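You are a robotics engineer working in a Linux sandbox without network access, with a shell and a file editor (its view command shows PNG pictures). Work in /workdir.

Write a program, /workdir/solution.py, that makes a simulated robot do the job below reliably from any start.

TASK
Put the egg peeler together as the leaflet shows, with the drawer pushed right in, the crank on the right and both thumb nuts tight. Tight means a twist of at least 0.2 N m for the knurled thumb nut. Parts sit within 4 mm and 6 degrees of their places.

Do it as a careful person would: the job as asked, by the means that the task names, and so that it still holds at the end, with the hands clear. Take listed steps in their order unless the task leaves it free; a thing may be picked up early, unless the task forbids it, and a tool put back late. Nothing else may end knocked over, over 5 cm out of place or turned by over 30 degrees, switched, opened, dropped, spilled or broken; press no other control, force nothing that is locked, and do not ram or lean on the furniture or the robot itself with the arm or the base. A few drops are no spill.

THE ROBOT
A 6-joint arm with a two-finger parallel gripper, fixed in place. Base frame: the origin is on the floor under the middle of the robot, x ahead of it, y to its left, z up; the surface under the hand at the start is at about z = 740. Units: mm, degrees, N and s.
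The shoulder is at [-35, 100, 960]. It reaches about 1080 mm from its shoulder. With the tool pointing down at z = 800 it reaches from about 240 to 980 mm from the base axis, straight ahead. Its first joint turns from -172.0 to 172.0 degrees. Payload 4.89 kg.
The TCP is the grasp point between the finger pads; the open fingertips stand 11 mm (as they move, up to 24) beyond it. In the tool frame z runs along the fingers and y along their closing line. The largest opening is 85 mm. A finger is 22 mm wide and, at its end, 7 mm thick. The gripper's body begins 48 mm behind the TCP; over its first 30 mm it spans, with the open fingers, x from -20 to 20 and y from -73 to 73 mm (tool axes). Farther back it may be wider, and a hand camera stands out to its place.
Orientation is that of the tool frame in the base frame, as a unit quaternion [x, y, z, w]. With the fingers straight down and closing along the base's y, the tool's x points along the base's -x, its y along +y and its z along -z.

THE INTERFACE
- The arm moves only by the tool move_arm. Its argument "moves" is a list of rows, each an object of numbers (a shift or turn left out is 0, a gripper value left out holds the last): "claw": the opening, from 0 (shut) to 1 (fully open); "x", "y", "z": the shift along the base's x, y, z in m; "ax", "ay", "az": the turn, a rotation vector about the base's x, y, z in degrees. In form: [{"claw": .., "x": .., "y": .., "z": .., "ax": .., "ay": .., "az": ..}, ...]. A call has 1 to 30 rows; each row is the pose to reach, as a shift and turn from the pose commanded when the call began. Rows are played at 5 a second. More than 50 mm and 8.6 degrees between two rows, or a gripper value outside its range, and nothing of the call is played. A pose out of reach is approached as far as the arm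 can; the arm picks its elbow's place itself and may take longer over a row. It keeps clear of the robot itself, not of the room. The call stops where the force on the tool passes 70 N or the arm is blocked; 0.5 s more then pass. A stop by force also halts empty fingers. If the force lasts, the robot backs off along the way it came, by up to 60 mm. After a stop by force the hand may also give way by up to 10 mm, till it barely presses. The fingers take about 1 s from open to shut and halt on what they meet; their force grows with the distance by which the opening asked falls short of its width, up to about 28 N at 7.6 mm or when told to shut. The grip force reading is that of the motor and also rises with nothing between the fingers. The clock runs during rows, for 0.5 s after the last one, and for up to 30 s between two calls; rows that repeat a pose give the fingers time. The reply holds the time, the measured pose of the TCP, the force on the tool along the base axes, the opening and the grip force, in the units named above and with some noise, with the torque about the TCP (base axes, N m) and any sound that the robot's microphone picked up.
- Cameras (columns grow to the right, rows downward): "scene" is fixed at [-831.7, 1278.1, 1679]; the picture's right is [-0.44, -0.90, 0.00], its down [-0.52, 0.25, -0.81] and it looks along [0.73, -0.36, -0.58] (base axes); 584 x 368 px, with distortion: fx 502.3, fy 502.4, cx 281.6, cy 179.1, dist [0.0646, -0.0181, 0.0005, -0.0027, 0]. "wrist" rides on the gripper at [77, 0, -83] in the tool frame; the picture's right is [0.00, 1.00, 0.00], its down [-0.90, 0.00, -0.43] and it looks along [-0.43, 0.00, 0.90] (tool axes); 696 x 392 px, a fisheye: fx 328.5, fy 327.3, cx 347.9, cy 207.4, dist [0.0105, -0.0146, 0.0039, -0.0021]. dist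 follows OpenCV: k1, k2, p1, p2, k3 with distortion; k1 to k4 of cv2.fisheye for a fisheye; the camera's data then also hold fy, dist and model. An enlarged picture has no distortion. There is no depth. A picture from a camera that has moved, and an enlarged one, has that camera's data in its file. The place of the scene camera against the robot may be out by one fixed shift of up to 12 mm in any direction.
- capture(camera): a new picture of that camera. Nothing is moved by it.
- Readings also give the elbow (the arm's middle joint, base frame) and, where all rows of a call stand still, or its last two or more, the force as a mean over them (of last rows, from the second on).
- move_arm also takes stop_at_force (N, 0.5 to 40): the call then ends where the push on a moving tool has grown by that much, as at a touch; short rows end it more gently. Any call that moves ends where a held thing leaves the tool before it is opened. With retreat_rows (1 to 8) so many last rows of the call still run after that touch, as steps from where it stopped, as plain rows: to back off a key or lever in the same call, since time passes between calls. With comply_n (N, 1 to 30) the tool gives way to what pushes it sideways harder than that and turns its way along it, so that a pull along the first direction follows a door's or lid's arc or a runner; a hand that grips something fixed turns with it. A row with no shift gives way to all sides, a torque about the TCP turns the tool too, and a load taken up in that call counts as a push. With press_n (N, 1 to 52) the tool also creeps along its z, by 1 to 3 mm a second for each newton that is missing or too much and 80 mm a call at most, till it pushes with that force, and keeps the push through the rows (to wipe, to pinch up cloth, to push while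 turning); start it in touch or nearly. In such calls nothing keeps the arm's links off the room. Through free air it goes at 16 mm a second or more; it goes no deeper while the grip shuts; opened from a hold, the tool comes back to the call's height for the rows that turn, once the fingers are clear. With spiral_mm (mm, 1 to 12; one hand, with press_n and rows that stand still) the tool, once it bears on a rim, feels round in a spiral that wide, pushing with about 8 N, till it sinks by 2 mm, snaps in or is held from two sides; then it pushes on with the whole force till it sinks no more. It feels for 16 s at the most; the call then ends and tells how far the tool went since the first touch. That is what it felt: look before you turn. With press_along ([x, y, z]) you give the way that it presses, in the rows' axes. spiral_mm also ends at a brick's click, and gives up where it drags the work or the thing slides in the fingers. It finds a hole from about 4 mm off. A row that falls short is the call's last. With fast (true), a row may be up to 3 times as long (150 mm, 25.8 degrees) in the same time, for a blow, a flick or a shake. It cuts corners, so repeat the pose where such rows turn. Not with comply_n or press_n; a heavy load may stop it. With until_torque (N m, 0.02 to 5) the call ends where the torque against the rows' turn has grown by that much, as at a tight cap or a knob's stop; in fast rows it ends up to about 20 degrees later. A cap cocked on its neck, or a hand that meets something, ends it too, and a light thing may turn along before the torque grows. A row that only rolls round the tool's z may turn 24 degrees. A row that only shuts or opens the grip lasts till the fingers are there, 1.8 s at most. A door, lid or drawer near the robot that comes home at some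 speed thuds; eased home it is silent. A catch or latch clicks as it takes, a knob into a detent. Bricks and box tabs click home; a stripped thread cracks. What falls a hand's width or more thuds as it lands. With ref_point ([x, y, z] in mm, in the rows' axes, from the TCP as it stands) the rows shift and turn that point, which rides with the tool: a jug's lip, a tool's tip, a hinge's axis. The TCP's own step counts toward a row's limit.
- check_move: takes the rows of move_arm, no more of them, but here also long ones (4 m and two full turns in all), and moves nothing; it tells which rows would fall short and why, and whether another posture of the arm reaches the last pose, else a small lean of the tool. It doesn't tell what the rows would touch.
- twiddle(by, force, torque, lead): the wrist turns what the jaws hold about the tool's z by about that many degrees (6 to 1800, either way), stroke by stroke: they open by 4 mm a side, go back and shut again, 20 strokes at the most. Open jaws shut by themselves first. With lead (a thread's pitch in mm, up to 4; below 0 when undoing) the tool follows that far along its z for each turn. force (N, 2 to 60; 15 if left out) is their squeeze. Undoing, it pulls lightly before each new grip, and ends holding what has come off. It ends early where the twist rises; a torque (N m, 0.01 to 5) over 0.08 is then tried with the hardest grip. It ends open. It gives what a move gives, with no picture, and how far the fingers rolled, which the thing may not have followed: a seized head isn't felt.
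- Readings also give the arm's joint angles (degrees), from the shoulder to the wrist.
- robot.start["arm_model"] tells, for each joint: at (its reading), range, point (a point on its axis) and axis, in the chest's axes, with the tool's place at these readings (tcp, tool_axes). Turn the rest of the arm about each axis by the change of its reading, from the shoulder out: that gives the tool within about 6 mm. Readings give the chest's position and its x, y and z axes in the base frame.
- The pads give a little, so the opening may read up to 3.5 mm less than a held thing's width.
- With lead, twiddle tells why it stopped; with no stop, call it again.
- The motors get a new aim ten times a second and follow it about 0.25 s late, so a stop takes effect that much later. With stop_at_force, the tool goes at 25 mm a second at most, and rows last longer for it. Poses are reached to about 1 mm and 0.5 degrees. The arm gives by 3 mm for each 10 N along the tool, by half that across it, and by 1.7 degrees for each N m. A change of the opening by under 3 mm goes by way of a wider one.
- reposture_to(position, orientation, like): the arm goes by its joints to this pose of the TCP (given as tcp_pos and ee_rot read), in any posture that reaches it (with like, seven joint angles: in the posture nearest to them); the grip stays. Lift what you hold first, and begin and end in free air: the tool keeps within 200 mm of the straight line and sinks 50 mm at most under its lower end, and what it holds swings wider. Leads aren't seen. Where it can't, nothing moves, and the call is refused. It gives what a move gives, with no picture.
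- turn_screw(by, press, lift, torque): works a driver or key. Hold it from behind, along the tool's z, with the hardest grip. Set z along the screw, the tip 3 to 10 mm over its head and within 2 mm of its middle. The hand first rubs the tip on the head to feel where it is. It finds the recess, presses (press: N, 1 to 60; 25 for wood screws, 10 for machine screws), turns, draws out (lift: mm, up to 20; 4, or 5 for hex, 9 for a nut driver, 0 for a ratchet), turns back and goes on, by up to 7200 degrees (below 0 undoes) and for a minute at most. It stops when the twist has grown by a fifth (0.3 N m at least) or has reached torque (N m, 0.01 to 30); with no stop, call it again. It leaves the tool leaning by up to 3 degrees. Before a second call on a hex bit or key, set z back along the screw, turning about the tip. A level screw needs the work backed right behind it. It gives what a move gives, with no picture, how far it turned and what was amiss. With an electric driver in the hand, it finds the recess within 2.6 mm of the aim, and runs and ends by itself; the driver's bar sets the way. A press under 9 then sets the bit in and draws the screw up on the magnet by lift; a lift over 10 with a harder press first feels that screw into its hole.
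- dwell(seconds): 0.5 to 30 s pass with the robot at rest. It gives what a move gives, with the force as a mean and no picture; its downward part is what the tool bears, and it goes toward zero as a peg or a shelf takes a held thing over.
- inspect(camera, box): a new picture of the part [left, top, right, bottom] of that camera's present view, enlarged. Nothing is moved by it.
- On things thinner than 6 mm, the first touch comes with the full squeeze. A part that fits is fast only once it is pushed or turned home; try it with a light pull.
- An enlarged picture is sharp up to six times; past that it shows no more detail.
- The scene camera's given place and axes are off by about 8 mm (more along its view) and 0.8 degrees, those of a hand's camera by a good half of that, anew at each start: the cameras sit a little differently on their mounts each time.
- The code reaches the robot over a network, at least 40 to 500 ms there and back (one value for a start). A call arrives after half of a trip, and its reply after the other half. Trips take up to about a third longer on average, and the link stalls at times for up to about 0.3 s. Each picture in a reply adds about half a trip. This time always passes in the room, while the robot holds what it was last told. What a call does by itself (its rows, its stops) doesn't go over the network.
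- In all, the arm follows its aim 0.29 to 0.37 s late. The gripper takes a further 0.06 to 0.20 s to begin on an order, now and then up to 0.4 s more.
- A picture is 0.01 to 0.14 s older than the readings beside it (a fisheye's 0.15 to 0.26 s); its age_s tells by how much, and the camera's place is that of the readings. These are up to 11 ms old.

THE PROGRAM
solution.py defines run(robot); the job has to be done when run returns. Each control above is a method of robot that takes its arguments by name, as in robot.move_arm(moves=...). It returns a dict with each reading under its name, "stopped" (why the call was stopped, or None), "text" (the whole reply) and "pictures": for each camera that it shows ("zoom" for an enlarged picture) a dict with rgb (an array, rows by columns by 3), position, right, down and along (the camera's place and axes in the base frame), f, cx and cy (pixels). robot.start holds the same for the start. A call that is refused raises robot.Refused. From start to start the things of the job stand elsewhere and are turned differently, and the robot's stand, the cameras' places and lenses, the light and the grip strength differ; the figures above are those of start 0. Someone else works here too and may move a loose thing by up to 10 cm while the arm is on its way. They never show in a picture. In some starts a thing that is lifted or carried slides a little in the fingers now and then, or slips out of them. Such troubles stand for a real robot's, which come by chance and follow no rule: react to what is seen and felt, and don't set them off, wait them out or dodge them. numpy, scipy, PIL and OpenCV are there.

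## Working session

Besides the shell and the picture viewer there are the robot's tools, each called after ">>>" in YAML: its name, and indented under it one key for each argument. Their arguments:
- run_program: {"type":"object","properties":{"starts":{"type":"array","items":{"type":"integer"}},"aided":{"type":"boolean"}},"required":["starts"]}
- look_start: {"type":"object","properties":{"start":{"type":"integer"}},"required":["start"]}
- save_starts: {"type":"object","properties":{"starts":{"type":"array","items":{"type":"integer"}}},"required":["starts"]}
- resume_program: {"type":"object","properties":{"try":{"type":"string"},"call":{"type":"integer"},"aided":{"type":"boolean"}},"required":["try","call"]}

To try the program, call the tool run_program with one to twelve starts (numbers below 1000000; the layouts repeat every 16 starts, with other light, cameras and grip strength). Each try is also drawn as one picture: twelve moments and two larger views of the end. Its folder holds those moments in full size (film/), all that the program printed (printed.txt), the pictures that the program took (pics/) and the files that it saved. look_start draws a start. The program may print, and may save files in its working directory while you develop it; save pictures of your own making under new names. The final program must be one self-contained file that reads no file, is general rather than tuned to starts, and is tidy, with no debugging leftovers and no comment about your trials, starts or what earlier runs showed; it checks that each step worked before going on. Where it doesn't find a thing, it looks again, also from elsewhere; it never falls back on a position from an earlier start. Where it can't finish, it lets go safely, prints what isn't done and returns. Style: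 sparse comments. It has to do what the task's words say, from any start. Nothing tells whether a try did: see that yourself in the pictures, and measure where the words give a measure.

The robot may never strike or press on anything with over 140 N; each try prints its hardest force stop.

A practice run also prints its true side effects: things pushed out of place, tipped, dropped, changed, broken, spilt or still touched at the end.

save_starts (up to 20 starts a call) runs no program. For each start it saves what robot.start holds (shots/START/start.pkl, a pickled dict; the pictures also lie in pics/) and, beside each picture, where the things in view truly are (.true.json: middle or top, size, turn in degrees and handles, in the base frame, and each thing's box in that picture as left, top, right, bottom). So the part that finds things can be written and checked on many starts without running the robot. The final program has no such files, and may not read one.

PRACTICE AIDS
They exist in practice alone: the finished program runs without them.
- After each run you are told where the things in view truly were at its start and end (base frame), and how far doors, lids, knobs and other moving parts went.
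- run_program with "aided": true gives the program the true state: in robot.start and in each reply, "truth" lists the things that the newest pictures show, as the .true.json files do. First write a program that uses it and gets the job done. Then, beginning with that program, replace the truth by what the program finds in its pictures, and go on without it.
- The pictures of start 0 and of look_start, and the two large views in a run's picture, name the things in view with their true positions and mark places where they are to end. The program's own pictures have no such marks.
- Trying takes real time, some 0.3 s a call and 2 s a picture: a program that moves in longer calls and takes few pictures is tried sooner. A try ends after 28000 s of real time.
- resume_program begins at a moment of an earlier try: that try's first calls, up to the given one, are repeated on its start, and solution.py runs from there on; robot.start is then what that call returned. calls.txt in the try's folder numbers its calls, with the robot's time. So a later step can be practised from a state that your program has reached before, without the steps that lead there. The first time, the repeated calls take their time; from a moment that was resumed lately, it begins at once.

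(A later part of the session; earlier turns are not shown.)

```bash
cd /workdir && cat src/e_*.py src/f_*.py
```

```text
# ---------------------------------------------------------------- the arm

MAX_GAP, SWING_RADIUS, WRIST_RADIUS, STEEP = 85.0, 740.0, 43.0, 33.0


class Arm:
    """Moves the tool along straight paths, and takes the hand camera's pictures."""

    def __init__(self, robot):
        self.robot, self.reading = robot, robot.start
        self.aim, self.landings = self.T, np.full(2, 4)
        self.mount = np.eye(4)
        self.lens = View(robot.start['pictures']['wrist'])
        self.lens_shift = self.lens.eye - (self.T @ CAMERA)[:3, 3]
        model = robot.start['arm_model']
        points, axis = np.array(model['point']), np.array(model['axis'][1])
        flat = points - np.outer(points @ axis, axis)
        self.shoulder = points[0] + robot.start['chest position']
        self.span = norm(flat[3] - flat[1]) + norm(flat[4] - flat[3])
        self.offset, self.wrist = (points[6] - points[0]) @ axis, norm(flat[6] - flat[4] - (flat[6] - flat[4])[2] * Z)
        self.length = (points[4] - model['tcp']) @ -np.array(model['tool_axes'][2])

    @property
    def T(self):
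        T = pose(*self.reading['tcp_pos'])
        T[:3, :3] = Rotation.from_quat(self.reading['ee_rot']).as_matrix()
        return T

    @property
    def gap(self):
        return self.reading['finger_gap']

    @property
    def force(self):
        return np.array(self.reading.get('mean force', self.reading['ft_force']))

    @property
    def torque(self):
        return np.array(self.reading['ft_torque'])

    @property
    def relaxed(self):
        return norm(self.force) < 5 and norm(self.torque) < 0.4

    def links(self, T):
        """The wrist's centre at T, the first joint's angle, and the directions of the wrist's two links."""
        centre = T[:3, 3] - self.length * T[:3, 2]
        w = centre - self.shoulder
        first = bearing(w) - np.degrees(np.arcsin(min(1.0, self.offset / norm(w[:2]))))
        side = direction(first + 90)
        return centre, first, side, unit(np.cross(side, T[:3, 2]))

    def posture(self, T):
        """The first and last joint's angles at T, and the reach that is left."""
        centre, first, side, link = self.links(T)
        last = np.degrees(np.arctan2(np.cross(link, T[:3, 0]) @ T[:3, 2], link @ T[:3, 0]))
        return first, last, self.span - norm(centre - self.shoulder + self.wrist * link - self.offset * side)

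    def wrist_balls(self, T):
        """The centres of balls that enclose the wrist and the end of the forearm."""
        centre, _, side, link = self.links(T)
        bend = centre + (self.wrist + 10) * link
        end = centre + self.wrist * link - (self.offset + 15) * side
        corners = [centre + 100 * T[:3, 2], centre - 20 * T[:3, 2], bend, end, end + 150 * unit(self.shoulder + 500 * Z - end)]
        return np.linspace(corners[:-1], corners[1:], 5).reshape(-1, 3)

    def reaches(self, T, spare=6.0, turn=170.0):
        (centre, _, side, _), (_, last, left) = self.links(T), self.posture(T)
        steady = abs(side @ T[:3, 2]) < 0.87 and T[2, 2] < 0.05 and abs(T[2, 0]) < 0.985
        near = min(norm(point[:2] - self.shoulder[:2]) for point in (centre, T[:3, 3]))
        return steady and left > spare and abs(last) < turn and near > 260

    def outward(self, point):
        return bearing(point[:2] - self.shoulder[:2])

    def within_reach(self, T):
        """T drawn toward the base as far as it takes."""
        T = T.copy()
        while self.posture(T)[2] < 8 and norm(T[:2, 3] - self.shoulder[:2]) > 300:
            T[:3, 3] -= 5 * direction(self.outward(T[:3, 3]))
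        return T

    def unwound(self, T):
        first, last, _ = self.posture(T)
        angles = tool_angles(T)
        angles[0] = first - last + wrap(angles[0] - first + last)
        return np.r_[T[:3, 3], angles]

    def call(self, name, **arguments):
        try:
            self.reading = getattr(self.robot, name)(**arguments)
        except self.robot.Refused as error:
            raise Trouble(f'{name} was refused: {error}')
        return self.reading

    def lose_aim(self):
        self.aim, self.landings = self.T, np.ones(2, int)

    def play(self, poses, gap=None, **options):
        """One call; returns why it stopped, or None."""
        rows = []
        for T in poses:
            turn = Rotation.from_matrix(T[:3, :3] @ self.aim[:3, :3].T).as_rotvec(degrees=True)
            values = map(float, [*(T[:3, 3] - self.aim[:3, 3]) / 1000, *turn])
            rows.append(dict(zip(('x', 'y', 'z', 'ax', 'ay', 'az'), values)))
            if gap is not None:
                rows[-1]['claw'] = float(np.clip(gap / MAX_GAP, 0, 1))
        start = self.aim
        stopped = self.call('move_arm', moves=rows, **options)['stopped']
        self.aim = poses[-1].copy()
        if stopped and 'left the tool' in stopped:
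            self.lose_aim()
            raise Trouble('it slipped out of the fingers')
        if stopped:
            way = unit(self.aim[:3, 3] - start[:3, 3])
            self.aim[:3, 3] += way * ((self.T - self.aim)[:3, 3] @ way)
        miss = untwist(inv(self.aim) @ self.T).reshape(2, 3)
        astray = (norm(miss) > [3, 1.5]).any()
        if astray and (stopped or self.relaxed):
            self.lose_aim()
        elif not stopped and self.relaxed:
            # The motors land about their aim, so the mean landing tells where that aim is.
            moved = np.max([norm(untwist(inv(start) @ T).reshape(2, 3)) for T in poses], 0) > [10, 3]
            self.landings = np.minimum(self.landings + moved, 10)
            self.aim = self.aim @ twist((miss * (moved / self.landings)[:, None]).ravel())
        return stopped

    def move(self, *targets, gap=None, step=45.0, turn=8.0, rest=1, free=False, **options):
        """Straight through the targets. Only in free air may the wrist take the long way round."""
        poses, a = [], self.unwound(self.aim)
        for target in targets:
            b = self.unwound(target)
            if not free and (abs(b[3] - a[3]) > 180 or self.posture(target)[2] < 0):
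                raise Trouble('a pose is out of reach')
            n = int(max(1, np.ceil(norm(b[:3] - a[:3]) / step), np.ceil(np.abs(b[3:] - a[3:]).sum() / turn)))
            poses += [tool(v[:3], *v[3:]) for v in np.linspace(a, b, n + 1)[1:]]
            a = b
        poses += poses[-1:] * rest
        while poses:
            turned = [norm(untwist(inv(self.aim) @ T)[3:]) for T in poses[:30]]
            n = next((i for i, angle in enumerate(turned) if angle > 165), len(turned))
            stopped = self.play(poses[:n], gap, **options)
            if stopped:
                return stopped
            poses = poses[n:]
        return None

    def go(self, *targets, **options):
        stopped = self.move(*targets, **options)
        if stopped:
            raise Trouble(f'the arm was stopped: {stopped}')

    def grip(self, gap):
        self.play([self.aim] * 3, gap)
        return self.gap

    def drawn_in(self, T, radius):
        T = self.within_reach(T)
        T[:3, 3] -= max(0.0, norm(T[:2, 3] - self.shoulder[:2]) - radius) * direction(self.outward(T[:3, 3]))
        return T

    def travel(self, target, height, **options):
        """Up to the height, across, and down to the target; wide turns are made nearer to the base."""
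        def column(T):
            rise = max(0.0, height - T[2, 3])
            top = self.within_reach(raised(T, rise))
            while rise > 0 and self.posture(raised(T, rise))[2] < 8:
                rise -= 5
            swing = self.drawn_in(upright(top) if lean(T) > STEEP else top, SWING_RADIUS)
            return [raised(T, max(rise, 0)), top, swing if wide else top]
        change = self.unwound(target) - self.unwound(self.aim)
        wide = abs(change[3]) > 25 or norm(change[:2]) > 200 or norm(change[4:]) > 50
        way = [self.aim, *column(self.aim), *column(target)[::-1], target]
        self.go(*[b for a, b in zip(way, way[1:]) if np.abs(a - b).max() > 1e-3] or [target], free=True, **options)

    def square_up(self, T, tolerance):
        """Swings the wrist to and fro until it lands on T's heading."""
        self.go(T)
        for attempt in range(10):
            if abs(untwist(self.T @ inv(T))[5]) < tolerance:
                break
            self.go(tool(T[:3, 3], *tool_angles(T) + (3.5 + 0.3 * attempt) * (-1) ** attempt * X), T)

    def look(self, points=None, whole=False):
        """The whole picture, or enlarged: the part of it that holds the points, or its whole middle."""
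        if points is None and not whole:
            picture = self.robot.capture(camera='wrist')['pictures']['wrist']
        else:
            self.lens.T = self.T @ CAMERA @ self.mount
            size = np.array(self.lens.rgb.shape[1::-1])
            uv = np.array([(0, 0), size]) if whole else self.lens.project(points)
            low, high = (uv.min(0) - 12).clip([120, 0], size - [180, 60]), (uv.max(0) + 12).clip(60, size - [120, 0])
            box = [int(v) for v in (*low, *np.maximum(high, low + 60))]
            picture = self.robot.inspect(camera='wrist', box=box)['pictures']['zoom']
        view = View({**picture, 'position': picture['position'] - self.lens_shift}, None, self.gap, self.mount)
        view.hand = view.given @ inv(CAMERA)
        return view

    def viewpoint(self, target, distance, yaw, pitch, floor):
        """A pose above the floor level from which the camera sees the target, leaning outward if reach asks for it."""
        axis = np.cross(direction(self.outward(target)), Z)
        for extra, angle in itertools.product(range(0, 400, 20), range(0, 50, 5)):
            T = twist(np.r_[0, 0, 0, axis * angle]) @ tool((0, 0, 0), yaw, pitch)
            T[:3, 3] = target - apply(T @ CAMERA, (distance + extra) * np.array([0, -0.17, 0.98]))
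            if self.reaches(T) and T[2, 3] >= floor:
                return T
        return None


# ---------------------------------------------------------------- what lies where

TABLE, WOOD_TOP, STAND_TOP = 740.0, 23.0, 6.0


class Part:
    """A loose part. A fallen one may lie any way up; bumps are where the fingers met something on the way to it."""

    def __init__(self, shape, T, fallen=False):
        self.shape, self.T, self.fallen, self.stubborn, self.bumps = shape, T, fallen, 0.0, np.zeros((0, 4))

    def __iter__(self):
        return iter((self.shape, self.T))

    @property
    def centre(self):
        return apply(self.T, middle(self.shape))

    def matches(self, other):
        return self.shape is other.shape and norm(self.centre - other.centre) < 10

    def found_at(self, T, table):
        """Takes the pose, of those that look alike, which is nearest to a plain rest or to the last one."""
        shape, kind = self.shape, KINDS[self.shape]
        if shape is ROLLER:
            T = pose(*T[:3, 3], heading(T), -np.degrees(np.arcsin(T[2, 0])))
        if shape is GUARD:
            T = min(T, rolled_over(shape, T, 180), key=lambda T: norm((T - self.T)[:2, 3]) - 200 * T[2, 2])
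        height = min(np.add([kind.on_table[2, 3], *kind.heights], table), key=lambda z: abs(z - T[2, 3]))
        rest = pose(*apply(T, middle(shape))[:2], height, heading(T)) @ pose(*-middle(shape)[:2])
        self.fallen = norm(apply(rest, shape.points) - apply(T, shape.points)).max() > 3
        self.T = T if self.fallen else rest


def frame_box(F):
    return apply(F, list(itertools.product((-WALL_OUT, WALL_OUT), (-HALF_DEPTH, HALF_DEPTH), (0, WALL_TOP))))


class Bench:
    """The frame, the parts in it and about it, and maps of the rest of the table."""

    def __init__(self, arm):
        self.arm, self.F, self.loose, self.fitted, self.astray = arm, None, [], [], []
        self.missing = [kind.shape for kind in KINDS.values() for _ in range(kind.count)]
        scene = View(arm.robot.start['pictures']['scene'])
        self.middle = arm.outward(scene.on_level(scene.centre, TABLE))
        self.tours, self.calibrated = 0, False

    @property
    def table(self):
        return TABLE if self.F is None else self.F[2, 3]

    @property
    def top(self):
        """The level of the highest thing that the hand passes over."""
        return max(apply(T, shape.points)[:, 2].max() for shape, T in self.built())

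    def built(self):
        return [(FRAME, self.F), *((shape, self.F @ T) for shape, T in self.fitted)]

    def things(self, but=None):
        return [*self.built()[but is FRAME:], *(part for part in self.loose if part is not but)]

    def polar(self, radius, angle, z):
        return self.arm.shoulder * [1, 1, 0] + radius * direction(self.middle + angle) + z * Z

    def tour(self):
        """Whole pictures from three arcs over the table; each tour takes them from other places."""
        arm, views = self.arm, []
        aside, inward = (0, 11, -11, 22, -22)[self.tours % 5], 50 * (self.tours % 2)
        self.tours += 1
        for radius, pitch, fan in ((520, -3, (-28, 0, 28)), (690, 0, (22, 0, -22)), (865, 8, (-30, -10, 10, 30))):
            for angle in np.add(fan, aside):
                T = arm.within_reach(tool(self.polar(radius - inward, angle, TABLE + 310), self.middle + angle, pitch))
                if views:
                    arm.go(T, rest=2)
                else:
                    arm.travel(T, TABLE + 310, gap=6, rest=2)
                views.append(arm.look())
        return views

    def views(self, centre, points, sides, hang=None):
        """Pictures of the points. A held part hangs so far under the tool; without one the fingers are opened."""
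        arm, views = self.arm, []
        floor = max(TABLE + 230, self.top + 36 + (hang or 24) if self.calibrated else 0)
        for turn, pitch, distance in sides:
            T = arm.viewpoint(centre, distance, arm.outward(centre) + turn, pitch, floor)
            if T is not None:
                arm.travel(T, floor + 20, gap=None if hang else MAX_GAP, rest=2)
                views.append(arm.look(points))
        return views

    def frame_views(self, F, sides, hang=None):
        return self.views(apply(F, 90 * Z), footprint(FRAME, F, 15 * self.calibrated), sides, hang)

    def find_frame(self, wide):
        """Finds the frame and, by it, how the camera sits on the hand."""
        centre = self.polar(720, 0, TABLE)
        rough = Survey(wide, TABLE, centre).frame(Grid([centre], 620, 3))
        if rough is None:
            return []
        views = self.frame_views(rough, ((-140, -30, 280), (-75, 0, 250), (0, -25, 340), (0, 15, 240), (75, 0, 250)))
        fit = calibrate(rough, views[2::-1] + views[3:], wide)
        note('calibrate', fit)  #dev
        if fit.support > 0.5:
            self.F, self.arm.mount, self.calibrated = fit.T, fit.mount, True
        return views

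    def follow_frame(self, guess, hang=None):
        """Measures the frame anew near the guess; returns whether it is there."""
        views = self.frame_views(guess, ((-75, 0, 230), (0, -10, 260), (75, 0, 230)), hang)
        T = scan(FRAME, guess, views, (30, 30, 0, 0, 0, 12), (2, 2, 1, 1, 1, 1.5))
        others = [(shape, T @ seat) for shape, seat in self.fitted]
        fit = refine(FRAME, T, views, (5, 5, 0, 0, 0, 3), others)
        note('follow', fit, untwist(inv(guess) @ fit.T))  #dev
        if fit.support > 0.45:
            self.F = fit.T
        return fit.support > 0.45

    def survey(self, needed):
        """Finds the frame and the loose parts, and looks again from elsewhere while a needed one is missing."""
        wide, placed = [], False
        for _ in range(3):
            wide += self.tour()
            if not placed:
                placed = self.calibrated and self.follow_frame(self.F)
            if not placed:
                self.calibrated = False
                self.find_frame(wide)
                placed = self.calibrated
            if placed:
                self.read(wide)
                if not any(map(self.lost, needed)):
                    return
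        if not placed:
            raise Trouble('the frame is not to be seen')

    def of(self, shape):
        return [part for part in self.loose if part.shape is shape]

    def lost(self, shape):
        return len(self.of(shape)) < self.missing.count(shape)

    def book(self, shape, seat):
        self.fitted.append((shape, seat))
        self.missing.remove(shape)
        self.astray = [part for part in self.astray if self.lost(part.shape)]

    def read(self, views):
        centre, before = self.polar(720, 0, self.table), self.loose
        grid = self.grid = Grid([centre], 620, 3)
        survey = Survey(views, self.table, centre)
        survey.mask(frame_box(self.F))
        radius = norm(grid.xy - self.arm.shoulder[:2])
        allowed = (radius > 330) & (radius < 1200) & ~grid.hull(footprint(FRAME, self.F, 3))
        self.loose = [Part(*found) for found in survey.parts(self.missing, grid, allowed, self.built())]
        note('loose', [(p.shape.name, untwist(p.T)[[0, 1, 2, 5]].round(1).tolist()) for p in self.loose])  #dev
        self.astray += [part for part in before if part.fallen or self.lost(part.shape) and not any(map(part.matches, self.loose))]
        known = [part for part in before if part not in self.astray]
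        for part in list(self.astray):
            if self.seek(part, known, views) or not self.lost(part.shape):
                self.astray.remove(part)
                known.append(part)
        self.map_table(Survey(views, self.table, centre))

    def seek(self, part, known, views):
        """Looks for a part that may have fallen: in the wide pictures, and then closely from several sides."""
        shape, kind, last = part.shape, KINDS[part.shape], np.r_[part.centre[:2], self.table]
        kept = [other for other in self.loose if other.shape is not shape or any(map(other.matches, known))]
        others, places = [*self.built(), *kept], [(last, 130)]
        views = sorted(views[-20:], key=lambda view: norm(view.on_level(0.8 * view.centre, self.table) - last))[:5]
        fit = Survey(views, self.table, last).seek(kind, last, 250, others)
        note('seek wide', shape.name, fit, fit.merit, apply(fit.T, middle(shape)), lean(fit.T))  #dev
        if fit.merit > 0.06:
            places.insert(0, (apply(fit.T, middle(shape)), 30))
        for centre, radius in places:
            size = radius + norm(shape.points - middle(shape)).max()
            sides = [(turn, pitch, 200 + size / 2) for turn, pitch in ((-100, 12), (0, -25), (0, 18), (100, 12))]
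            views = self.views(centre, centre + rectangle((-size, size), (-size, size)), sides)
            if len(views) > 1:
                fit = Survey(views, self.table, centre).seek(kind, centre, radius, others)
                note('seek close', shape.name, fit, fit.merit, apply(fit.T, middle(shape)), lean(fit.T), view=views[0], draw=[(shape, fit.T)])  #dev
                for view in views[1:]: note('  also', view=view, draw=[(shape, fit.T)])  #dev
                if fit.merit > 0.13:
                    part.found_at(fit.T, self.table)
                    self.loose = [*kept, part]
                    return True
        return False

    def map_table(self, survey):
        """Tells the open table from wooden rests and from unknown things, which count as tall."""
        grid, base = self.grid, self.arm.shoulder * [1, 1, 0]
        boxes = [frame_box(self.F), *(footprint(*part) for part in self.loose)]
        wood = ndimage.binary_opening(survey.share(grid.level(self.table + 12), WOOD) > 0.5, disc(1))
        labels, _ = ndimage.label(wood)
        near = labels[grid.distance(grid.hull(np.vstack(boxes))) < 60]
        self.wood = ndimage.binary_fill_holes(wood & np.isin(labels, near))
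        known = np.any([self.wood, *(grid.hull(footprint(*thing)) for thing in self.things())], 0)
        bare = survey.bare(grid)
        table = areas(ndimage.binary_opening(bare, disc(4))) * grid.cell ** 2 > 30000
        other = ~table & (grid.distance(known) > 16) & (grid.distance(survey.screened(grid, boxes)) > 8)
        labels, _ = ndimage.label(other, np.ones((3, 3)))
        rough = np.bincount(labels.ravel(), ~bare.ravel())[labels] * grid.cell ** 2
        centres = np.array([T[:3, 3] for _, T in self.things()])
        beyond = grid.hull(np.vstack([*boxes, base + 1.8 * (centres - base)]))
        unknown = areas((labels > 0) & (rough > 3000) & beyond) * grid.cell ** 2 > 3000
        unknown = np.any([unknown[grid.index(base[:2] + k * (grid.xy - base[:2]))] for k in np.arange(1, 0.8, -0.01)], 0)
        self.unknown = (grid.distance(grid.distance(unknown) > 60) > 60) & beyond & ~known
        self.open = beyond & ~self.unknown & ~self.wood
        heights = np.minimum(60 + 2.0 * grid.distance(~self.unknown), 270)
        self.tall = np.dstack([grid.xy, self.table + heights, 0 * heights])[::3, ::3][self.unknown[::3, ::3]]

    def obstacles(self, but=None, wood=True):
        """Points with radii that outline all things."""
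        points = [np.c_[apply(T, shape.points), shape.radii] for shape, T in self.things(but)]
        if wood:
            points.append(np.insert(self.grid.level(self.table + WOOD_TOP)[self.wood][::3], 3, 0, axis=1))
        return np.vstack([*points, self.tall])

    def covered(self, part):
        """Whether another loose part reaches over this one."""
        own = apply(part.T, part.shape.points)
        points = np.vstack([own[:0], *(apply(other.T, other.shape.points) for other in self.loose if other is not part)])
        return (self.grid.hull(own)[self.grid.index(points)] & (points[:, 2] > own[:, 2].max() + 5)).any()

    def free_places(self, part, frames):
        """Poses on the open table for the part, with costs, away from the frame at any of these poses."""
        grid, kind, rest = self.grid, KINDS[part.shape], KINDS[part.shape].on_table
        if not kind.period and part.T[2, 2] < -0.5:
            # What stands on its head is righted in two quarter turns.
            rest = pose(z=part.shape.radii.max(), pitch=90) @ pose(*-middle(part.shape))
        swept = np.any([grid.hull(footprint(FRAME, F)) for F in frames], 0)
        taken = swept | ~self.open | (norm(grid.xy - self.arm.shoulder[:2]) > 960)
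        if part.shape is not DRAWER:
            taken |= grid.hull(apply(frames[-1], rectangle((-170, 170), (-250 if DRAWER in self.missing else -80, 65))))
        for other in self.loose:
            if other.fallen and other is not part:
                taken |= grid.hull(footprint(*other, 50)) | grid.hull(apply(self.F, rectangle((-230, 230), (-480, 0))))
        room = grid.distance(np.any([taken, *(grid.hull(footprint(*thing)) for thing in self.things(part))], 0))
        elbow = grid.distance(grid.hull(footprint(FRAME, frames[-1])) | grid.hull(footprint(FRAME, self.F)) | self.unknown)
        cells = grid.level(self.table)[::4, ::4].reshape(-1, 3)
        radius = norm(cells[:, :2] - self.arm.shoulder[:2])
        cells = cells[(radius > 400) & (radius < 890)]
        low, high = np.sort(footprint(part.shape, rest), axis=0)[[0, -1]]
        patch = rectangle(*(np.linspace(a, b, 2 + int((b - a) / 15)) for a, b in zip(low[:2], high[:2])))
        places = []
        for yaw in range(0, kind.period, 15) if kind.period else range(0, 360, 45 if part.fallen else 360):
            for turn in {0, 180 * (part.shape is DRAWER)}:
                T = pose(yaw=yaw + turn)
                margin = room[grid.index(cells[:, None] + apply(T, patch))].min(1)
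                pinch = cells + apply(T, (0, -70 * (part.shape is DRAWER), 0))
                cost = (0.04 * (35 - margin).clip(0) + 0.03 * (100 - elbow[grid.index(pinch)]).clip(0)
                        + norm(cells - part.T[:3, 3]) / 600 + 0.01 * (norm(pinch[:, :2] - self.arm.shoulder[:2]) - 840).clip(0))
                places += [(pose(*cells[i]) @ T @ rest, cost[i]) for i in np.argsort(cost)[:4] if margin[i] > 10]
        return sorted(places, key=lambda place: place[1])[:20]
```

```bash
cd /workdir && cat src/g_*.py src/h_*.py src/i_*.py
```

```text
# ---------------------------------------------------------------- choosing a grip

PICK_PLAY, RELEASE_PLAY = 12.0, 8.0


def hand_boxes(gap):
    """Half of the hand as boxes that run back from a front face: x range, y range, front."""
    tip, half = tip_length(gap), gap / 2
    return np.array([(-11, 11, half, half + 7, tip), (-11, 11, half, half + 14, tip - 8),
                     (-18, 18, half, half + 30, tip - 36), (-20, 20, 0, 58 + 0.18 * gap, -48),
                     (-55, 38, 0, 32, -70), (-28, 28, 0, 38, -70), (0, 100, 0, 25, -65), (-70, 70, 0, 70, -185)])


def lowest(T, gap):
    """The level of the hand's lowest corner."""
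    x0, x1, _, y1, front = hand_boxes(gap).T
    return T[2, 3] + (np.minimum(T[2, 0] * x0, T[2, 0] * x1) - abs(T[2, 1]) * y1 + T[2, 2] * front).min()


def clearance(T, gap, points, table):
    """The least distance of the hand at T from the points and from the table."""
    x0, x1, y0, y1, front = hand_boxes(gap).T
    points = points[norm(points[:, :2] - T[:2, 3] + 80 * T[:2, 2]) < 170]
    x, y, z = ((points[:, :3] - T[:3, 3]) @ T[:3, :3]).T[..., None].astype(np.float32)
    gaps = np.array([np.maximum(x0 - x, x - x1), np.maximum(y0 - abs(y), abs(y) - y1), z - front])
    distance = np.sqrt((gaps.clip(0) ** 2).sum(0)) + gaps.max(0).clip(None, 0) - points[:, 3:]
    return min(distance.min(initial=np.inf), lowest(T, gap) - table + 1)


def wrist_clearance(balls, points, table):
    """The same for the wrist, with each point taken as the top of a column."""
    apart = (balls[:, None] - points[:, :3]).clip([-np.inf, -np.inf, 0])
    return min((norm(apart) - points[:, 3]).min(), balls[:, 2].min() - table) - WRIST_RADIUS


class Grip:
    """A pinch, in the part's axes; the fingertips reach depth beyond its point."""

    def __init__(self, point, yaw, width, depth, pitch=0.0, roll=0.0, cost=0.0):
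        self.width, self.pitch, self.cost = width, pitch, cost
        self.pinch = tool(point, yaw, pitch, roll)
        self.ahead = tip_length(width) - depth
        self.T = self.pinch @ pose(z=-self.ahead)


def upright_grips(point, yaws, width, depth, pitches, slack=0.0, cost=0.0):
    """Grips whose lowest corner is level with that of the unpitched one, give or take the slack."""
    return [Grip(point, yaw, width, depth - max(0.0, 11 * np.sin(np.radians(abs(pitch))) - slack), pitch, cost=cost)
            for yaw in yaws for size in pitches for pitch in {size, -size}]


def steep_grips(yaw, width, *rows):
    """Grips for a part that has fallen over, each given as pitch, height and depth."""
    return [Grip((0, 0, z), yaw, width, depth, sign * pitch, cost=0.5 + abs(pitch % 90 - 45) / 60)
            for pitch, z, depth in rows for sign in (-1, 1)]


def flat_grips():
    """Across the whole height of a guard that lies on its face."""
    return [Grip((x, 0, 37.5), yaw, 75, depth, roll=roll, cost=0.5 + abs(x) / 60 + (6 - depth) / 8)
            for x in (0, -25, 25, -50, 50) for depth in (2, 6) for yaw in (0, 180) for roll in (-90, 90)]


def round_grips(xs, yaws):
    return [Grip((x, 0, 0), yaw, 29.6, depth, pitch, cost=0.1 * (8 - depth) + 0.02 * abs(x - xs[0]))
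            for x in xs for yaw in yaws for depth in (8, 4) for pitch in range(-24, 25, 8)]


def rolled(grip, roll):
    grip.pinch, grip.T = pose(roll=roll) @ grip.pinch, pose(roll=roll) @ grip.T
    return grip


FLIPS = [pose(), pose(yaw=180)]
ALL_ROUND = [pose(yaw=yaw) for yaw in range(0, 360, 15)]
SYMMETRIES = {DRAWER: [pose()], SPIRAL: [pose()], BAR: FLIPS, GUARD: FLIPS, PIPE: FLIPS, NUT: ALL_ROUND,
              FUNNEL: ALL_ROUND, ROLLER: [flip @ pose(roll=roll) for flip in FLIPS for roll in range(-36, 37, 6)]}
GRIPS = {
    DRAWER: upright_grips((0, -70.75, 21), (0, 180), 24.5, 12, (0, 10, 20), 2),
    ROLLER: round_grips((0,), (0,)),
    SPIRAL: [rolled(grip, roll) for roll in range(-180, 180, 8) for grip in round_grips((25,), (0, 180))],
    BAR: [grip for x in (0, -20, 20, -36, 36) for grip in upright_grips((x, 0, 8), (0,), 18, 5, (0, 8, 16, 24), 0, abs(x) / 40)],
    NUT: upright_grips((0, 0, 9.5), (0,), 24.6, 5.5, (0, 10, 20, 30), 2) + steep_grips(0, 24.6, (45, 12.3, 4.8), (135, 2.4, 4.8)),
    GUARD: upright_grips((-12, 0, 61), (0,), 3.6, 14, (0, 10, 20), 5) + flat_grips(),
    PIPE: upright_grips((0, 0, 82), (90,), 19.2, 7.5, (0, 8, 16, 24), 5)
    + steep_grips(90, 19.2, (35, 80, 4), (45, 77, 1), (60, 85.5, 3.5), (75, 85, 6)),
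    FUNNEL: upright_grips((0, 0, 54), (0,), 52.6, 10, (0, 8, 16, 24), 5)
    + steep_grips(0, 52.6, *((pitch, 52, 10) for pitch in (34, 45, 60, 75, 135)))}


class Transfer:
    """The best way to take a part to one of several poses, each given with its cost."""

    def __init__(self, bench, part, targets, lift, grips=None):
        self.bench, self.part, self.cost = bench, part, np.inf
        on_rest = part.fallen or part.shape is ROLLER and part.T[2, 3] > bench.table + 18
        here, there = np.vstack([bench.obstacles(part, not on_rest), part.bumps]), bench.obstacles(part)
        covered = part.fallen and bench.covered(part)
        sources = [(part.T @ symmetry, 20.0 * covered) for symmetry in SYMMETRIES[part.shape]]
        floor = bench.table + STAND_TOP * (part.fallen and bench.wood[bench.grid.index(part.centre)])
        for grip in sorted(grips or GRIPS[part.shape], key=lambda grip: grip.cost + 0.03 * abs(grip.pitch)):
            limit = self.cost - grip.cost
            first, source = self.best(sources, grip, PICK_PLAY, here, floor, 40, limit)
            second, target = self.best(targets, grip, RELEASE_PLAY, there, bench.table, lift, limit - first)
            if first + second < limit:
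                self.cost, self.grip, self.source, self.target = grip.cost + first + second, grip, source, target

    def best(self, options, grip, play, points, floor, lift, limit):
        arm, best = self.bench.arm, (np.inf, None)
        for P, cost in options:
            T = P @ grip.T
            back, cost = T @ pose(z=-65), cost + 0.03 * lean(T)
            if cost < min(limit, best[0]) and all(arm.reaches(t, 8, 166) for t in (T, raised(T, lift), back)):
                room = clearance(T, grip.width + play, points, floor)
                if lean(T) > STEEP:
                    balls = np.vstack([arm.wrist_balls(T), arm.wrist_balls(back)])
                    room = min(room, wrist_clearance(balls, points, self.bench.table) - 4)
                cost += 0.3 * max(0.0, 4 - room) ** 2 + 0.02 * max(0.0, 15 - room) + abs(arm.posture(T)[1]) / 1000
                best = min(best, (cost, P), key=lambda option: option[0])
        return best


class Held(Turned):
    """A part in the fingers, in the axes of the pinch."""

    def __init__(self, part, grip):
        super().__init__(part.shape, inv(grip.pinch))
        self.part, self.grip, self.pinch = part, grip, pose(z=grip.ahead)

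    @property
    def T(self):
        """The part in the tool's axes."""
        return self.pinch @ self.local


# ---------------------------------------------------------------- planning room for the drawer

MOVING_COST = {DRAWER: 2.5, NUT: 1.5, BAR: 1.3, ROLLER: 2.0, SPIRAL: 3.0, FUNNEL: 6.0}


class FramePlan:
    """Where to walk the frame to, so that its front is free and within reach, and which parts to put aside for it.

    The frame is too heavy to lift. It turns in steps about pivots near its middle, so each step may also shift it.
    """
    CELL, HALF, TURN, TURNS = 5.0, 36, 7.5, 48

    def __init__(self, bench):
        self.bench, self.parts = bench, [part for part in bench.loose if part.shape in MOVING_COST]
        self.grid = grid = Grid([bench.F[:3, 3]], self.CELL * (self.HALF + 64), self.CELL)
        at = bench.grid.index(grid.xy)
        standing = [footprint(*part) for part in bench.loose if part.shape not in MOVING_COST]
        tall = np.any([bench.unknown[at], *map(grid.hull, standing)], 0)
        masks = [tall | ~bench.open[at], tall, *(grid.hull(footprint(*part)) for part in self.parts)]
        self.spectra = fft.rfft2(np.array(masks, np.float32))
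        self.inner = slice(64, 64 + 2 * self.HALF + 1)
        self.centres = grid.xy[self.inner, self.inner]
        self.bits = 1 << np.arange(len(self.parts))
        costs = [MOVING_COST[part.shape] + part.stubborn for part in self.parts]
        self.weights = ((np.arange(1 << len(self.parts))[:, None] & self.bits) > 0) @ costs
        _, _, cost, mask = (a[self.HALF, self.HALF] for a in self.layer(0, 3))
        self.cost, self.path = cost + self.weights[mask], []
        if self.cost > 1:
            mask = self.search(mask)
        self.aside = [part for part, bit in zip(self.parts, self.bits) if mask & bit]

    def overlap(self, yaw, *rectangles):
        """For each place of the frame, the area that each mask has within these rectangles of the frame's."""
        middle = pose(*self.centres[self.HALF, self.HALF], 0, yaw)
        stamp = np.any([self.grid.hull(apply(middle, rectangle(*r))) for r in rectangles], 0).astype(np.float32)
        areas = fft.irfft2(self.spectra * fft.rfft2(fft.ifftshift(stamp)).conj())
        return np.rint(areas[:, self.inner, self.inner]) * self.CELL ** 2

    def layer(self, turn, margin):
        """For one heading: the cost of passing and the parts in the way, and the same for staying there."""
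        yaw = heading(self.bench.F) + turn * self.TURN
        x, y = WALL_OUT + margin, HALF_DEPTH + margin
        body = self.overlap(yaw, ((-x, x), (-y, y)))
        about = self.overlap(yaw, ((-x - 35, x + 35), (-y - 35, y + 35)))
        way = self.overlap(yaw, ((-100 - margin, 100 + margin), (-196 - margin, 0)), ((-22 - margin, 22 + margin), (-232 - margin, 0)))
        air = self.overlap(yaw, ((-105, 105), (-270, 0)), ((0, 170 + margin), (-15, 95)))

        def radius(x, y):
            return norm(self.centres + apply(pose(yaw=yaw), (x, y, 0))[:2] - self.bench.arm.shoulder[:2])
        passing = body[0] / 100 + about[0] / 1e5 + 0.05 * (radius(0, 0) - 880).clip(0)
        beyond = np.max([radius(0, 0) - 850, radius(0, -215) - 910, radius(-POST_X, -POST_Y) - 890,
                         radius(POST_X, -POST_Y) - 890, 420 - radius(0, -270)], 0) + margin
        staying = way[0] / 10 + (air[1] + about[1]) / 1000 + 2 * beyond.clip(0) + 0.01 * (beyond + 40).clip(0)
        blocking = way[2:] > 0
        for i, part in enumerate(self.parts):
            blocking[i] = blocking[i] & (part.shape is not DRAWER) | (air[2 + i] > 0) & (part.shape is FUNNEL)
            pinch = apply(part.T, (0, -70 * (part.shape is DRAWER), 0))[:2]
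            local = (pinch - self.centres) @ pose(yaw=yaw)[:2, :2]
            room = norm((np.abs(local) - [WALL_OUT, HALF_DEPTH]).clip(0))
            staying += ~blocking[i] * (0.008 * (80 - room).clip(0))
            blocking[i] |= room < 36 + margin
        return passing, np.tensordot(self.bits, body[2:] > 0, 1), staying, np.tensordot(self.bits, blocking, 1)

    def shifts(self, turn):
        """The cells by which a step may shift the frame: more across its panels than along them."""
        cells = np.array(list(itertools.product(range(-2, 3), repeat=2)))
        local = cells * self.CELL @ pose(yaw=heading(self.bench.F) + turn * self.TURN)[:2, :2]
        return cells[norm(local / [5.5, 12.0]) <= 1]

    def search(self, best_mask):
        """Sweeps through the headings once for each grip, carrying along which parts each way disturbs."""
        passing, touched, staying, blocking = map(np.array, zip(*(self.layer(turn, 9) for turn in range(self.TURNS))))
        cost, mask = np.full(passing.shape, np.inf), np.zeros(passing.shape, int)
        cost[0, self.HALF, self.HALF] = 0
        sweeps = []
        for _ in range(4):
            results = [self.sweep(cost + 1, mask.copy(), sense, passing, touched) for sense in (1, -1)]
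            totals = [c + self.weights[m] for c, m, _ in results]
            which = (totals[1] < totals[0]).astype(int)
            cost, mask = (np.choose(which, [result[k] for result in results]) for k in (0, 1))
            sweeps.append((which, [result[2] for result in results]))
            total = cost + staying + self.weights[mask | blocking]
            end = np.unravel_index(total.argmin(), total.shape)
            if total[end] < self.cost:
                self.cost, self.path = total[end], self.trace(end, sweeps)
                best_mask = mask[end] | blocking[end]
        return best_mask

    def sweep(self, cost, mask, sense, passing, touched):
        came = np.full(cost.shape + (2,), 99, np.int8)
        for k in range(self.TURNS + self.TURNS // 2):
            a, b = k * sense % self.TURNS, (k + 1) * sense % self.TURNS
            padded, marks = np.pad(cost[a], 2, constant_values=np.inf), np.pad(mask[a], 2)
            for shift in self.shifts((k + 0.5) * sense):
                window = tuple(slice(2 - d, 2 - d + len(cost[a])) for d in shift)
                c, m = padded[window] + passing[b] + 0.09 + 0.004 * shift @ shift, marks[window] | touched[b]
                better = c + self.weights[m] < cost[b] + self.weights[mask[b]]
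                cost[b][better], mask[b][better], came[b][better] = c[better], m[better], shift
        return cost, mask, came

    def trace(self, state, sweeps):
        """The way to a state, as (sense, pose) after each step."""
        path = []
        for which, came in sweeps[::-1]:
            sense, came = 1 - 2 * which[state], came[which[state]]
            while came[state][0] != 99:
                turn, *cell = state
                path.append((sense, pose(*self.centres[tuple(cell)], self.bench.table, heading(self.bench.F) + turn * self.TURN)))
                state = ((turn - sense) % self.TURNS, *(cell - came[state]))
        return path[::-1]


# ---------------------------------------------------------------- picking, carrying and seating

PLAY_IN_HAND = {SPIRAL: (2, 2, 2, 4, 2, 3), PIPE: (0.5, 0.2, 0.7, 0.4, 1, 2), DRAWER: (2, 0.3, 1.5, 1, 2, 0.3),
                FUNNEL: (0.7, 0.2, 1, 0.3, 1, 0), NUT: (0.7, 0.1, 0.3, 0, 1, 0), ROLLER: (2, 0.1, 2, 0, 3, 0.1)}
SPINDLES = {PIPE: Z, SPIRAL: X}


class Hand:
    def __init__(self, bench):
        self.bench, self.arm, self.held = bench, bench.arm, None

    def pinches(self, width):
        return max(width - 4.5, 1.5) < self.arm.gap < width + 3.5

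    def hang(self, *targets):
        """How far the hand, its wrist or what it holds reach under the tool: now, upright or at a target."""
        depths = [24.0]
        for T in (self.arm.aim, *targets):
            depths += [T[2, 3] - lowest(T, MAX_GAP), T[2, 3] - self.arm.wrist_balls(T)[:, 2].min() + WRIST_RADIUS]
            for t in (T, upright(T) if lean(T) > STEEP else T) if self.held else ():
                depths.append(T[2, 3] - footprint(self.held.shape, t @ self.held.T)[:, 2].min())
        return max(depths)

    def cruise(self, *targets):
        """The tool's level at which it passes over everything."""
        return self.bench.top + 22 + self.hang(*targets)

    def travel(self, target, **options):
        self.arm.travel(self.arm.within_reach(target), self.cruise(target), rest=2, **options)

    def nudge(self, shift, force):
        """Shifts the tool slowly along the frame's axes, till it meets that force."""
        self.arm.move(pose(*self.bench.F[:3, :3] @ shift) @ self.arm.aim, step=0.35, stop_at_force=force)

    def spot(self, part):
        """Measures the part in a close picture."""
        (shape, T), others = part, self.bench.things(part)
        view, turns = self.arm.look(footprint(shape, T, 15)), bool(KINDS[shape].period or lean(T) > 20)
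        level, axes = levelled(shape, T)
        guess = scan(level, axes, [view], (8, 8, 0, 0, 0, 4 * turns), (1, 1, 1, 1, 1, 0.5), others)
        fit = refine(level, guess, [view], (3, 3, 0, 3 * (shape is SPIRAL), 0, 2 * turns), others)
        note('spot', shape.name, fit, untwist(inv(axes) @ fit.T), view=view, draw=[(shape, fit.T @ level.local)])  #dev
        if fit.support < (0.35 if shape is SPIRAL else 0.42 if part.fallen else 0.55):
            raise Trouble(f'the {shape.name} is not where it was')
        part.T = fit.T @ level.local

    def pick(self, transfer):
        arm, part, grip = self.arm, transfer.part, transfer.grip
        symmetry = inv(part.T) @ transfer.source
        self.travel(transfer.source @ grip.T @ pose(z=-100), gap=grip.width + PICK_PLAY)
        self.spot(part)
        part.T = part.T @ symmetry
        goal = part.T @ grip.T
        arm.go(goal @ pose(z=-65), rest=0)
        stopped = arm.move(goal, step=5, stop_at_force=5)
        note('descend', stopped, untwist(inv(goal) @ arm.T), arm.force)  #dev
        if stopped:
            if (inv(goal) @ arm.T)[2, 3] < -3:
                tips = rectangle((-8, 8), (-arm.gap / 2 - 4, arm.gap / 2 + 4)) + tip_length(arm.gap) * Z
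                part.bumps = np.vstack([part.bumps, np.insert(apply(arm.T, tips), 3, 0, axis=1)])
                raise Trouble(f'the fingers met something above the {part.shape.name}')
            arm.go(arm.aim @ pose(z=-1.5))
        arm.grip(0)
        note('grip', arm.gap, grip.width, arm.reading['finger_force'], arm.force)  #dev
        if not self.pinches(grip.width):
            raise Trouble(f'the fingers missed the {part.shape.name}')
        self.held = Held(part, grip)
        self.held.pinch = twist(untwist(inv(arm.T) @ goal) * [1, 0, 1, 0, 1, 0]) @ self.held.pinch
        self.bench.loose.remove(part)
        bottom, top = arm.aim, raised(arm.aim, 30)
        if arm.move(top, step=5, stop_at_force=14, rest=3) and arm.move(top, step=2, stop_at_force=14, rest=3):
            arm.move(bottom, step=2, stop_at_force=20)
            self.bench.loose.append(part)
            self.let_go()
            raise Trouble(f'the {part.shape.name} does not come up')
        part.bumps = part.bumps[:0]
        note('lifted', arm.gap, arm.force, arm.torque)  #dev

    def let_go(self):
        arm, width = self.arm, self.held.grip.width
        self.held = None
        arm.grip(width + RELEASE_PLAY)
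        arm.go(arm.within_reach(arm.aim @ pose(z=-70)), step=20)

    def measure_held(self, view):
        """Updates how the part lies in the fingers, where it may have slid."""
        held = self.held
        shape = held.shape
        if not self.pinches(held.grip.width):
            raise Trouble(f'the {shape.name} is not in the fingers')
        play = PLAY_IN_HAND.get(shape, (1, 0.1, 0.4, 0.2, 1, 0.1))
        slide = np.array([1, 0, held.grip.width > 10, 0, held.grip.width > 10 and shape is not DRAWER, 0])
        if held.part.fallen:
            play = np.maximum(play, slide * [2, 0, 2, 0, 3, 0] + [0, 0, 0, 1.5, 0, 0])
        start = view.hand @ held.pinch
        fits = [refine(held, start, [view], play)]
        for angle in range(-24, 25, 3) if shape in SPINDLES else (0,):
            spun = start @ twist(np.r_[0, 0, 0, angle * held.local[:3, :3] @ SPINDLES.get(shape, Z)])
            slid = scan(held, spun, [view], slide * [10, 0, 12, 0, 14, 0], [1] * 6)
            fits.append(refine(held, slid, [view], np.maximum(play, 2.5 * slide)))

        def merit(fit):
            return fit.count * (fit.support - 0.4 + 0.07 * (fit is fits[0]) - 0.005 * norm(untwist(inv(start) @ fit.T)))
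        fit = max(fits, key=merit)
        note('held', shape.name, fits[0], untwist(inv(start) @ fits[0].T), *([] if fit is fits[0] else ['SLID', fit, untwist(inv(start) @ fit.T)]), view=view, draw=[(held, fit.T)])  #dev
        if fit.support > 0.3:
            held.pinch = inv(view.hand) @ fit.T

    def present(self, seat, height):
        """Carries the part over its seat and measures both it and the frame."""
        arm, bench, held = self.arm, self.bench, self.held
        for _ in range(3):
            self.travel(bench.F @ pose(-0.4 * seat[0, 3], 0, height) @ seat @ inv(held.T))
            view = arm.look(whole=held.shape is not DRAWER)
            self.measure_held(view)
            others = [*bench.built()[1:], (held.shape, view.hand @ held.T)]
            fit = refine(FRAME, bench.F, [view], (2, 2, 0, 0, 0, 0.5), others)
            note('frame', fit, untwist(inv(bench.F) @ fit.T), view=view, draw=[(FRAME, fit.T)], others=others)  #dev
            shift = norm(untwist(inv(bench.F) @ fit.T)[[0, 1, 5]] * [1, 1, 2])
            if fit.count < 60 or fit.support > 0.5 and shift < 1.2:
                return
            if not bench.follow_frame(bench.F, self.hang()):
                break
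        raise Trouble('the frame is not where it was')

    def lower(self, P, entry, tip=(0, 0, 0), tolerance=0.15):
        """Lowers the part to P, circling lightly where it bears; its tip meets its guides entry mm above P.

        Returns whether it went in.
        """
        arm, held = self.arm, self.held
        target, point = apply(P, tip), apply(held.T, tip)
        clear = max(entry, self.bench.top - target[2]) + 14
        arm.square_up(raised(P @ inv(held.T), clear), tolerance)
        seated, weight, moment = arm.aim.copy(), arm.force, arm.torque
        seated[:3, 3] = target - arm.T[:3, :3] @ point

        def offset():
            return apply(arm.T, point) - target

        def sink(level, step, force):
            stopped = arm.move(pose(*centre, level) @ seated, step=step, stop_at_force=force, rest=3)
            note('sunk', bool(stopped), offset(), untwist(inv(P) @ arm.T @ held.T)[3:], arm.force - weight, (arm.torque - moment) @ arm.T[:3, :3])  #dev
            return stopped or (arm.force - weight)[2] > 2 or abs((arm.torque - moment) @ arm.T[:3, 1]) > 0.09

        centre, radii = np.zeros(2), [1.3, 2.0, 2.7, 1.6, 2.3, 3.0]
        arm.go(raised(seated, clear), rest=0)
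        blocked, deep, rim = sink(entry + 4, 5, 4), 0, -np.inf
        while offset()[2] > 1.5 and deep < 3:
            inside = offset()[2] < entry - 5
            rim = max(rim, offset()[2]) if blocked and not inside else -np.inf
            if blocked:
                if not radii:
                    break
                radius, level, deep = radii.pop(0), max(offset()[2] - 1.2, rim - 3), deep + inside
                circle = [pose(*radius * direction(a)[:2], level) @ seated for a in np.linspace(0, 360, int(5.5 * radius) + 1)]
                caught = arm.move(*circle, pose(z=level) @ seated, stop_at_force=7, rest=0)
                centre = offset()[:2] if caught else np.zeros(2)
                note('circled', radius, bool(caught), offset())  #dev
            depth = 3 if blocked and not inside else 14 if inside else 7
            blocked = sink(max(offset()[2] - depth, rim - 5.5, -1.5), 2.5 if inside else 1, 6 if inside else 3)
        if offset()[2] < max(entry - 5, 1.5):
            return True
        arm.move(raised(arm.aim, clear - offset()[2]), step=5, stop_at_force=14)
        return False

    def set_down(self, P):
        """Puts the held part on the table or back on its rest; failing that, on what it meets there."""
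        arm, part = self.arm, self.held.part
        self.travel(raised(P @ inv(self.held.T), self.bench.top - P[2, 3] + 30))
        self.measure_held(arm.look(whole=True))
        if not self.lower(P, 16 if part.shape in (PIPE, GUARD, FUNNEL) else 10, tolerance=0.4):
            arm.move(raised(P @ inv(self.held.T), -2), step=2, stop_at_force=3)
            P, part.fallen = arm.T @ self.held.T, True
        part.T = P
        self.bench.loose.append(part)
        self.let_go()

    def confirm(self, shape, seat):
        """Checks in pictures from two sides that the part sits in the frame; returns its measured seat."""
        arm, bench = self.arm, self.bench
        P, others, views = bench.F @ seat, bench.built(), []
        centre, box = apply(P, shape.points.mean(0)), footprint(shape, P, 12)
        yaw, turn = tool_angles(arm.aim)[0], 40 if shape is DRAWER else 70
        if lean(arm.aim) < STEEP and norm(arm.aim[:3, 3] - centre) < 220:
            arm.go(arm.within_reach(raised(arm.aim, 40)), rest=2)
            views.append(arm.look(box))
        else:
            yaw = heading(bench.F) + 90 if shape is DRAWER else arm.outward(centre)
        for side in sorted((yaw + turn, yaw - turn), key=lambda side: abs(wrap(side - arm.outward(centre)))):
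            T = arm.viewpoint(centre, 230, side, 10, bench.top + 91) if len(views) < 2 else None
            if T is not None:
                self.travel(T, gap=MAX_GAP)
                views.append(arm.look(box))
        guesses = [P @ pose(roll=roll) for roll in range(-30, 31, 6)] if shape is SPIRAL else [P]
        guess = max(guesses, key=lambda T: refine(shape, T, views, (1, 0.5, 0.5, 2, 0, 0), others, (1.0,)).support)
        fit = refine(shape, guess, views, (3, 3, 3, 2, 2, 2), others, (3, 2, 1.2, 0.7, 0.4, 0.3))
        if fit.support < 0.7:
            other = settle(shape, guess, views, others)
            note('  settled', fit, other, untwist(inv(P) @ other.T))  #dev
            fit = other if other.support > fit.support + 0.12 else fit
        note('confirm', shape.name, fit, untwist(inv(P) @ fit.T), deviation(shape, fit.T, P), view=views[0], draw=[(shape, fit.T)], others=others)  #dev
        note('  second', view=views[-1], draw=[(shape, fit.T)], others=others)  #dev
        if fit.support < (0.3 if shape in (SPIRAL, DRAWER) else 0.45) or deviation(shape, fit.T, P) > 4:
            raise Trouble(f'the {shape.name} does not sit in its place')
        return inv(bench.F) @ fit.T
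```

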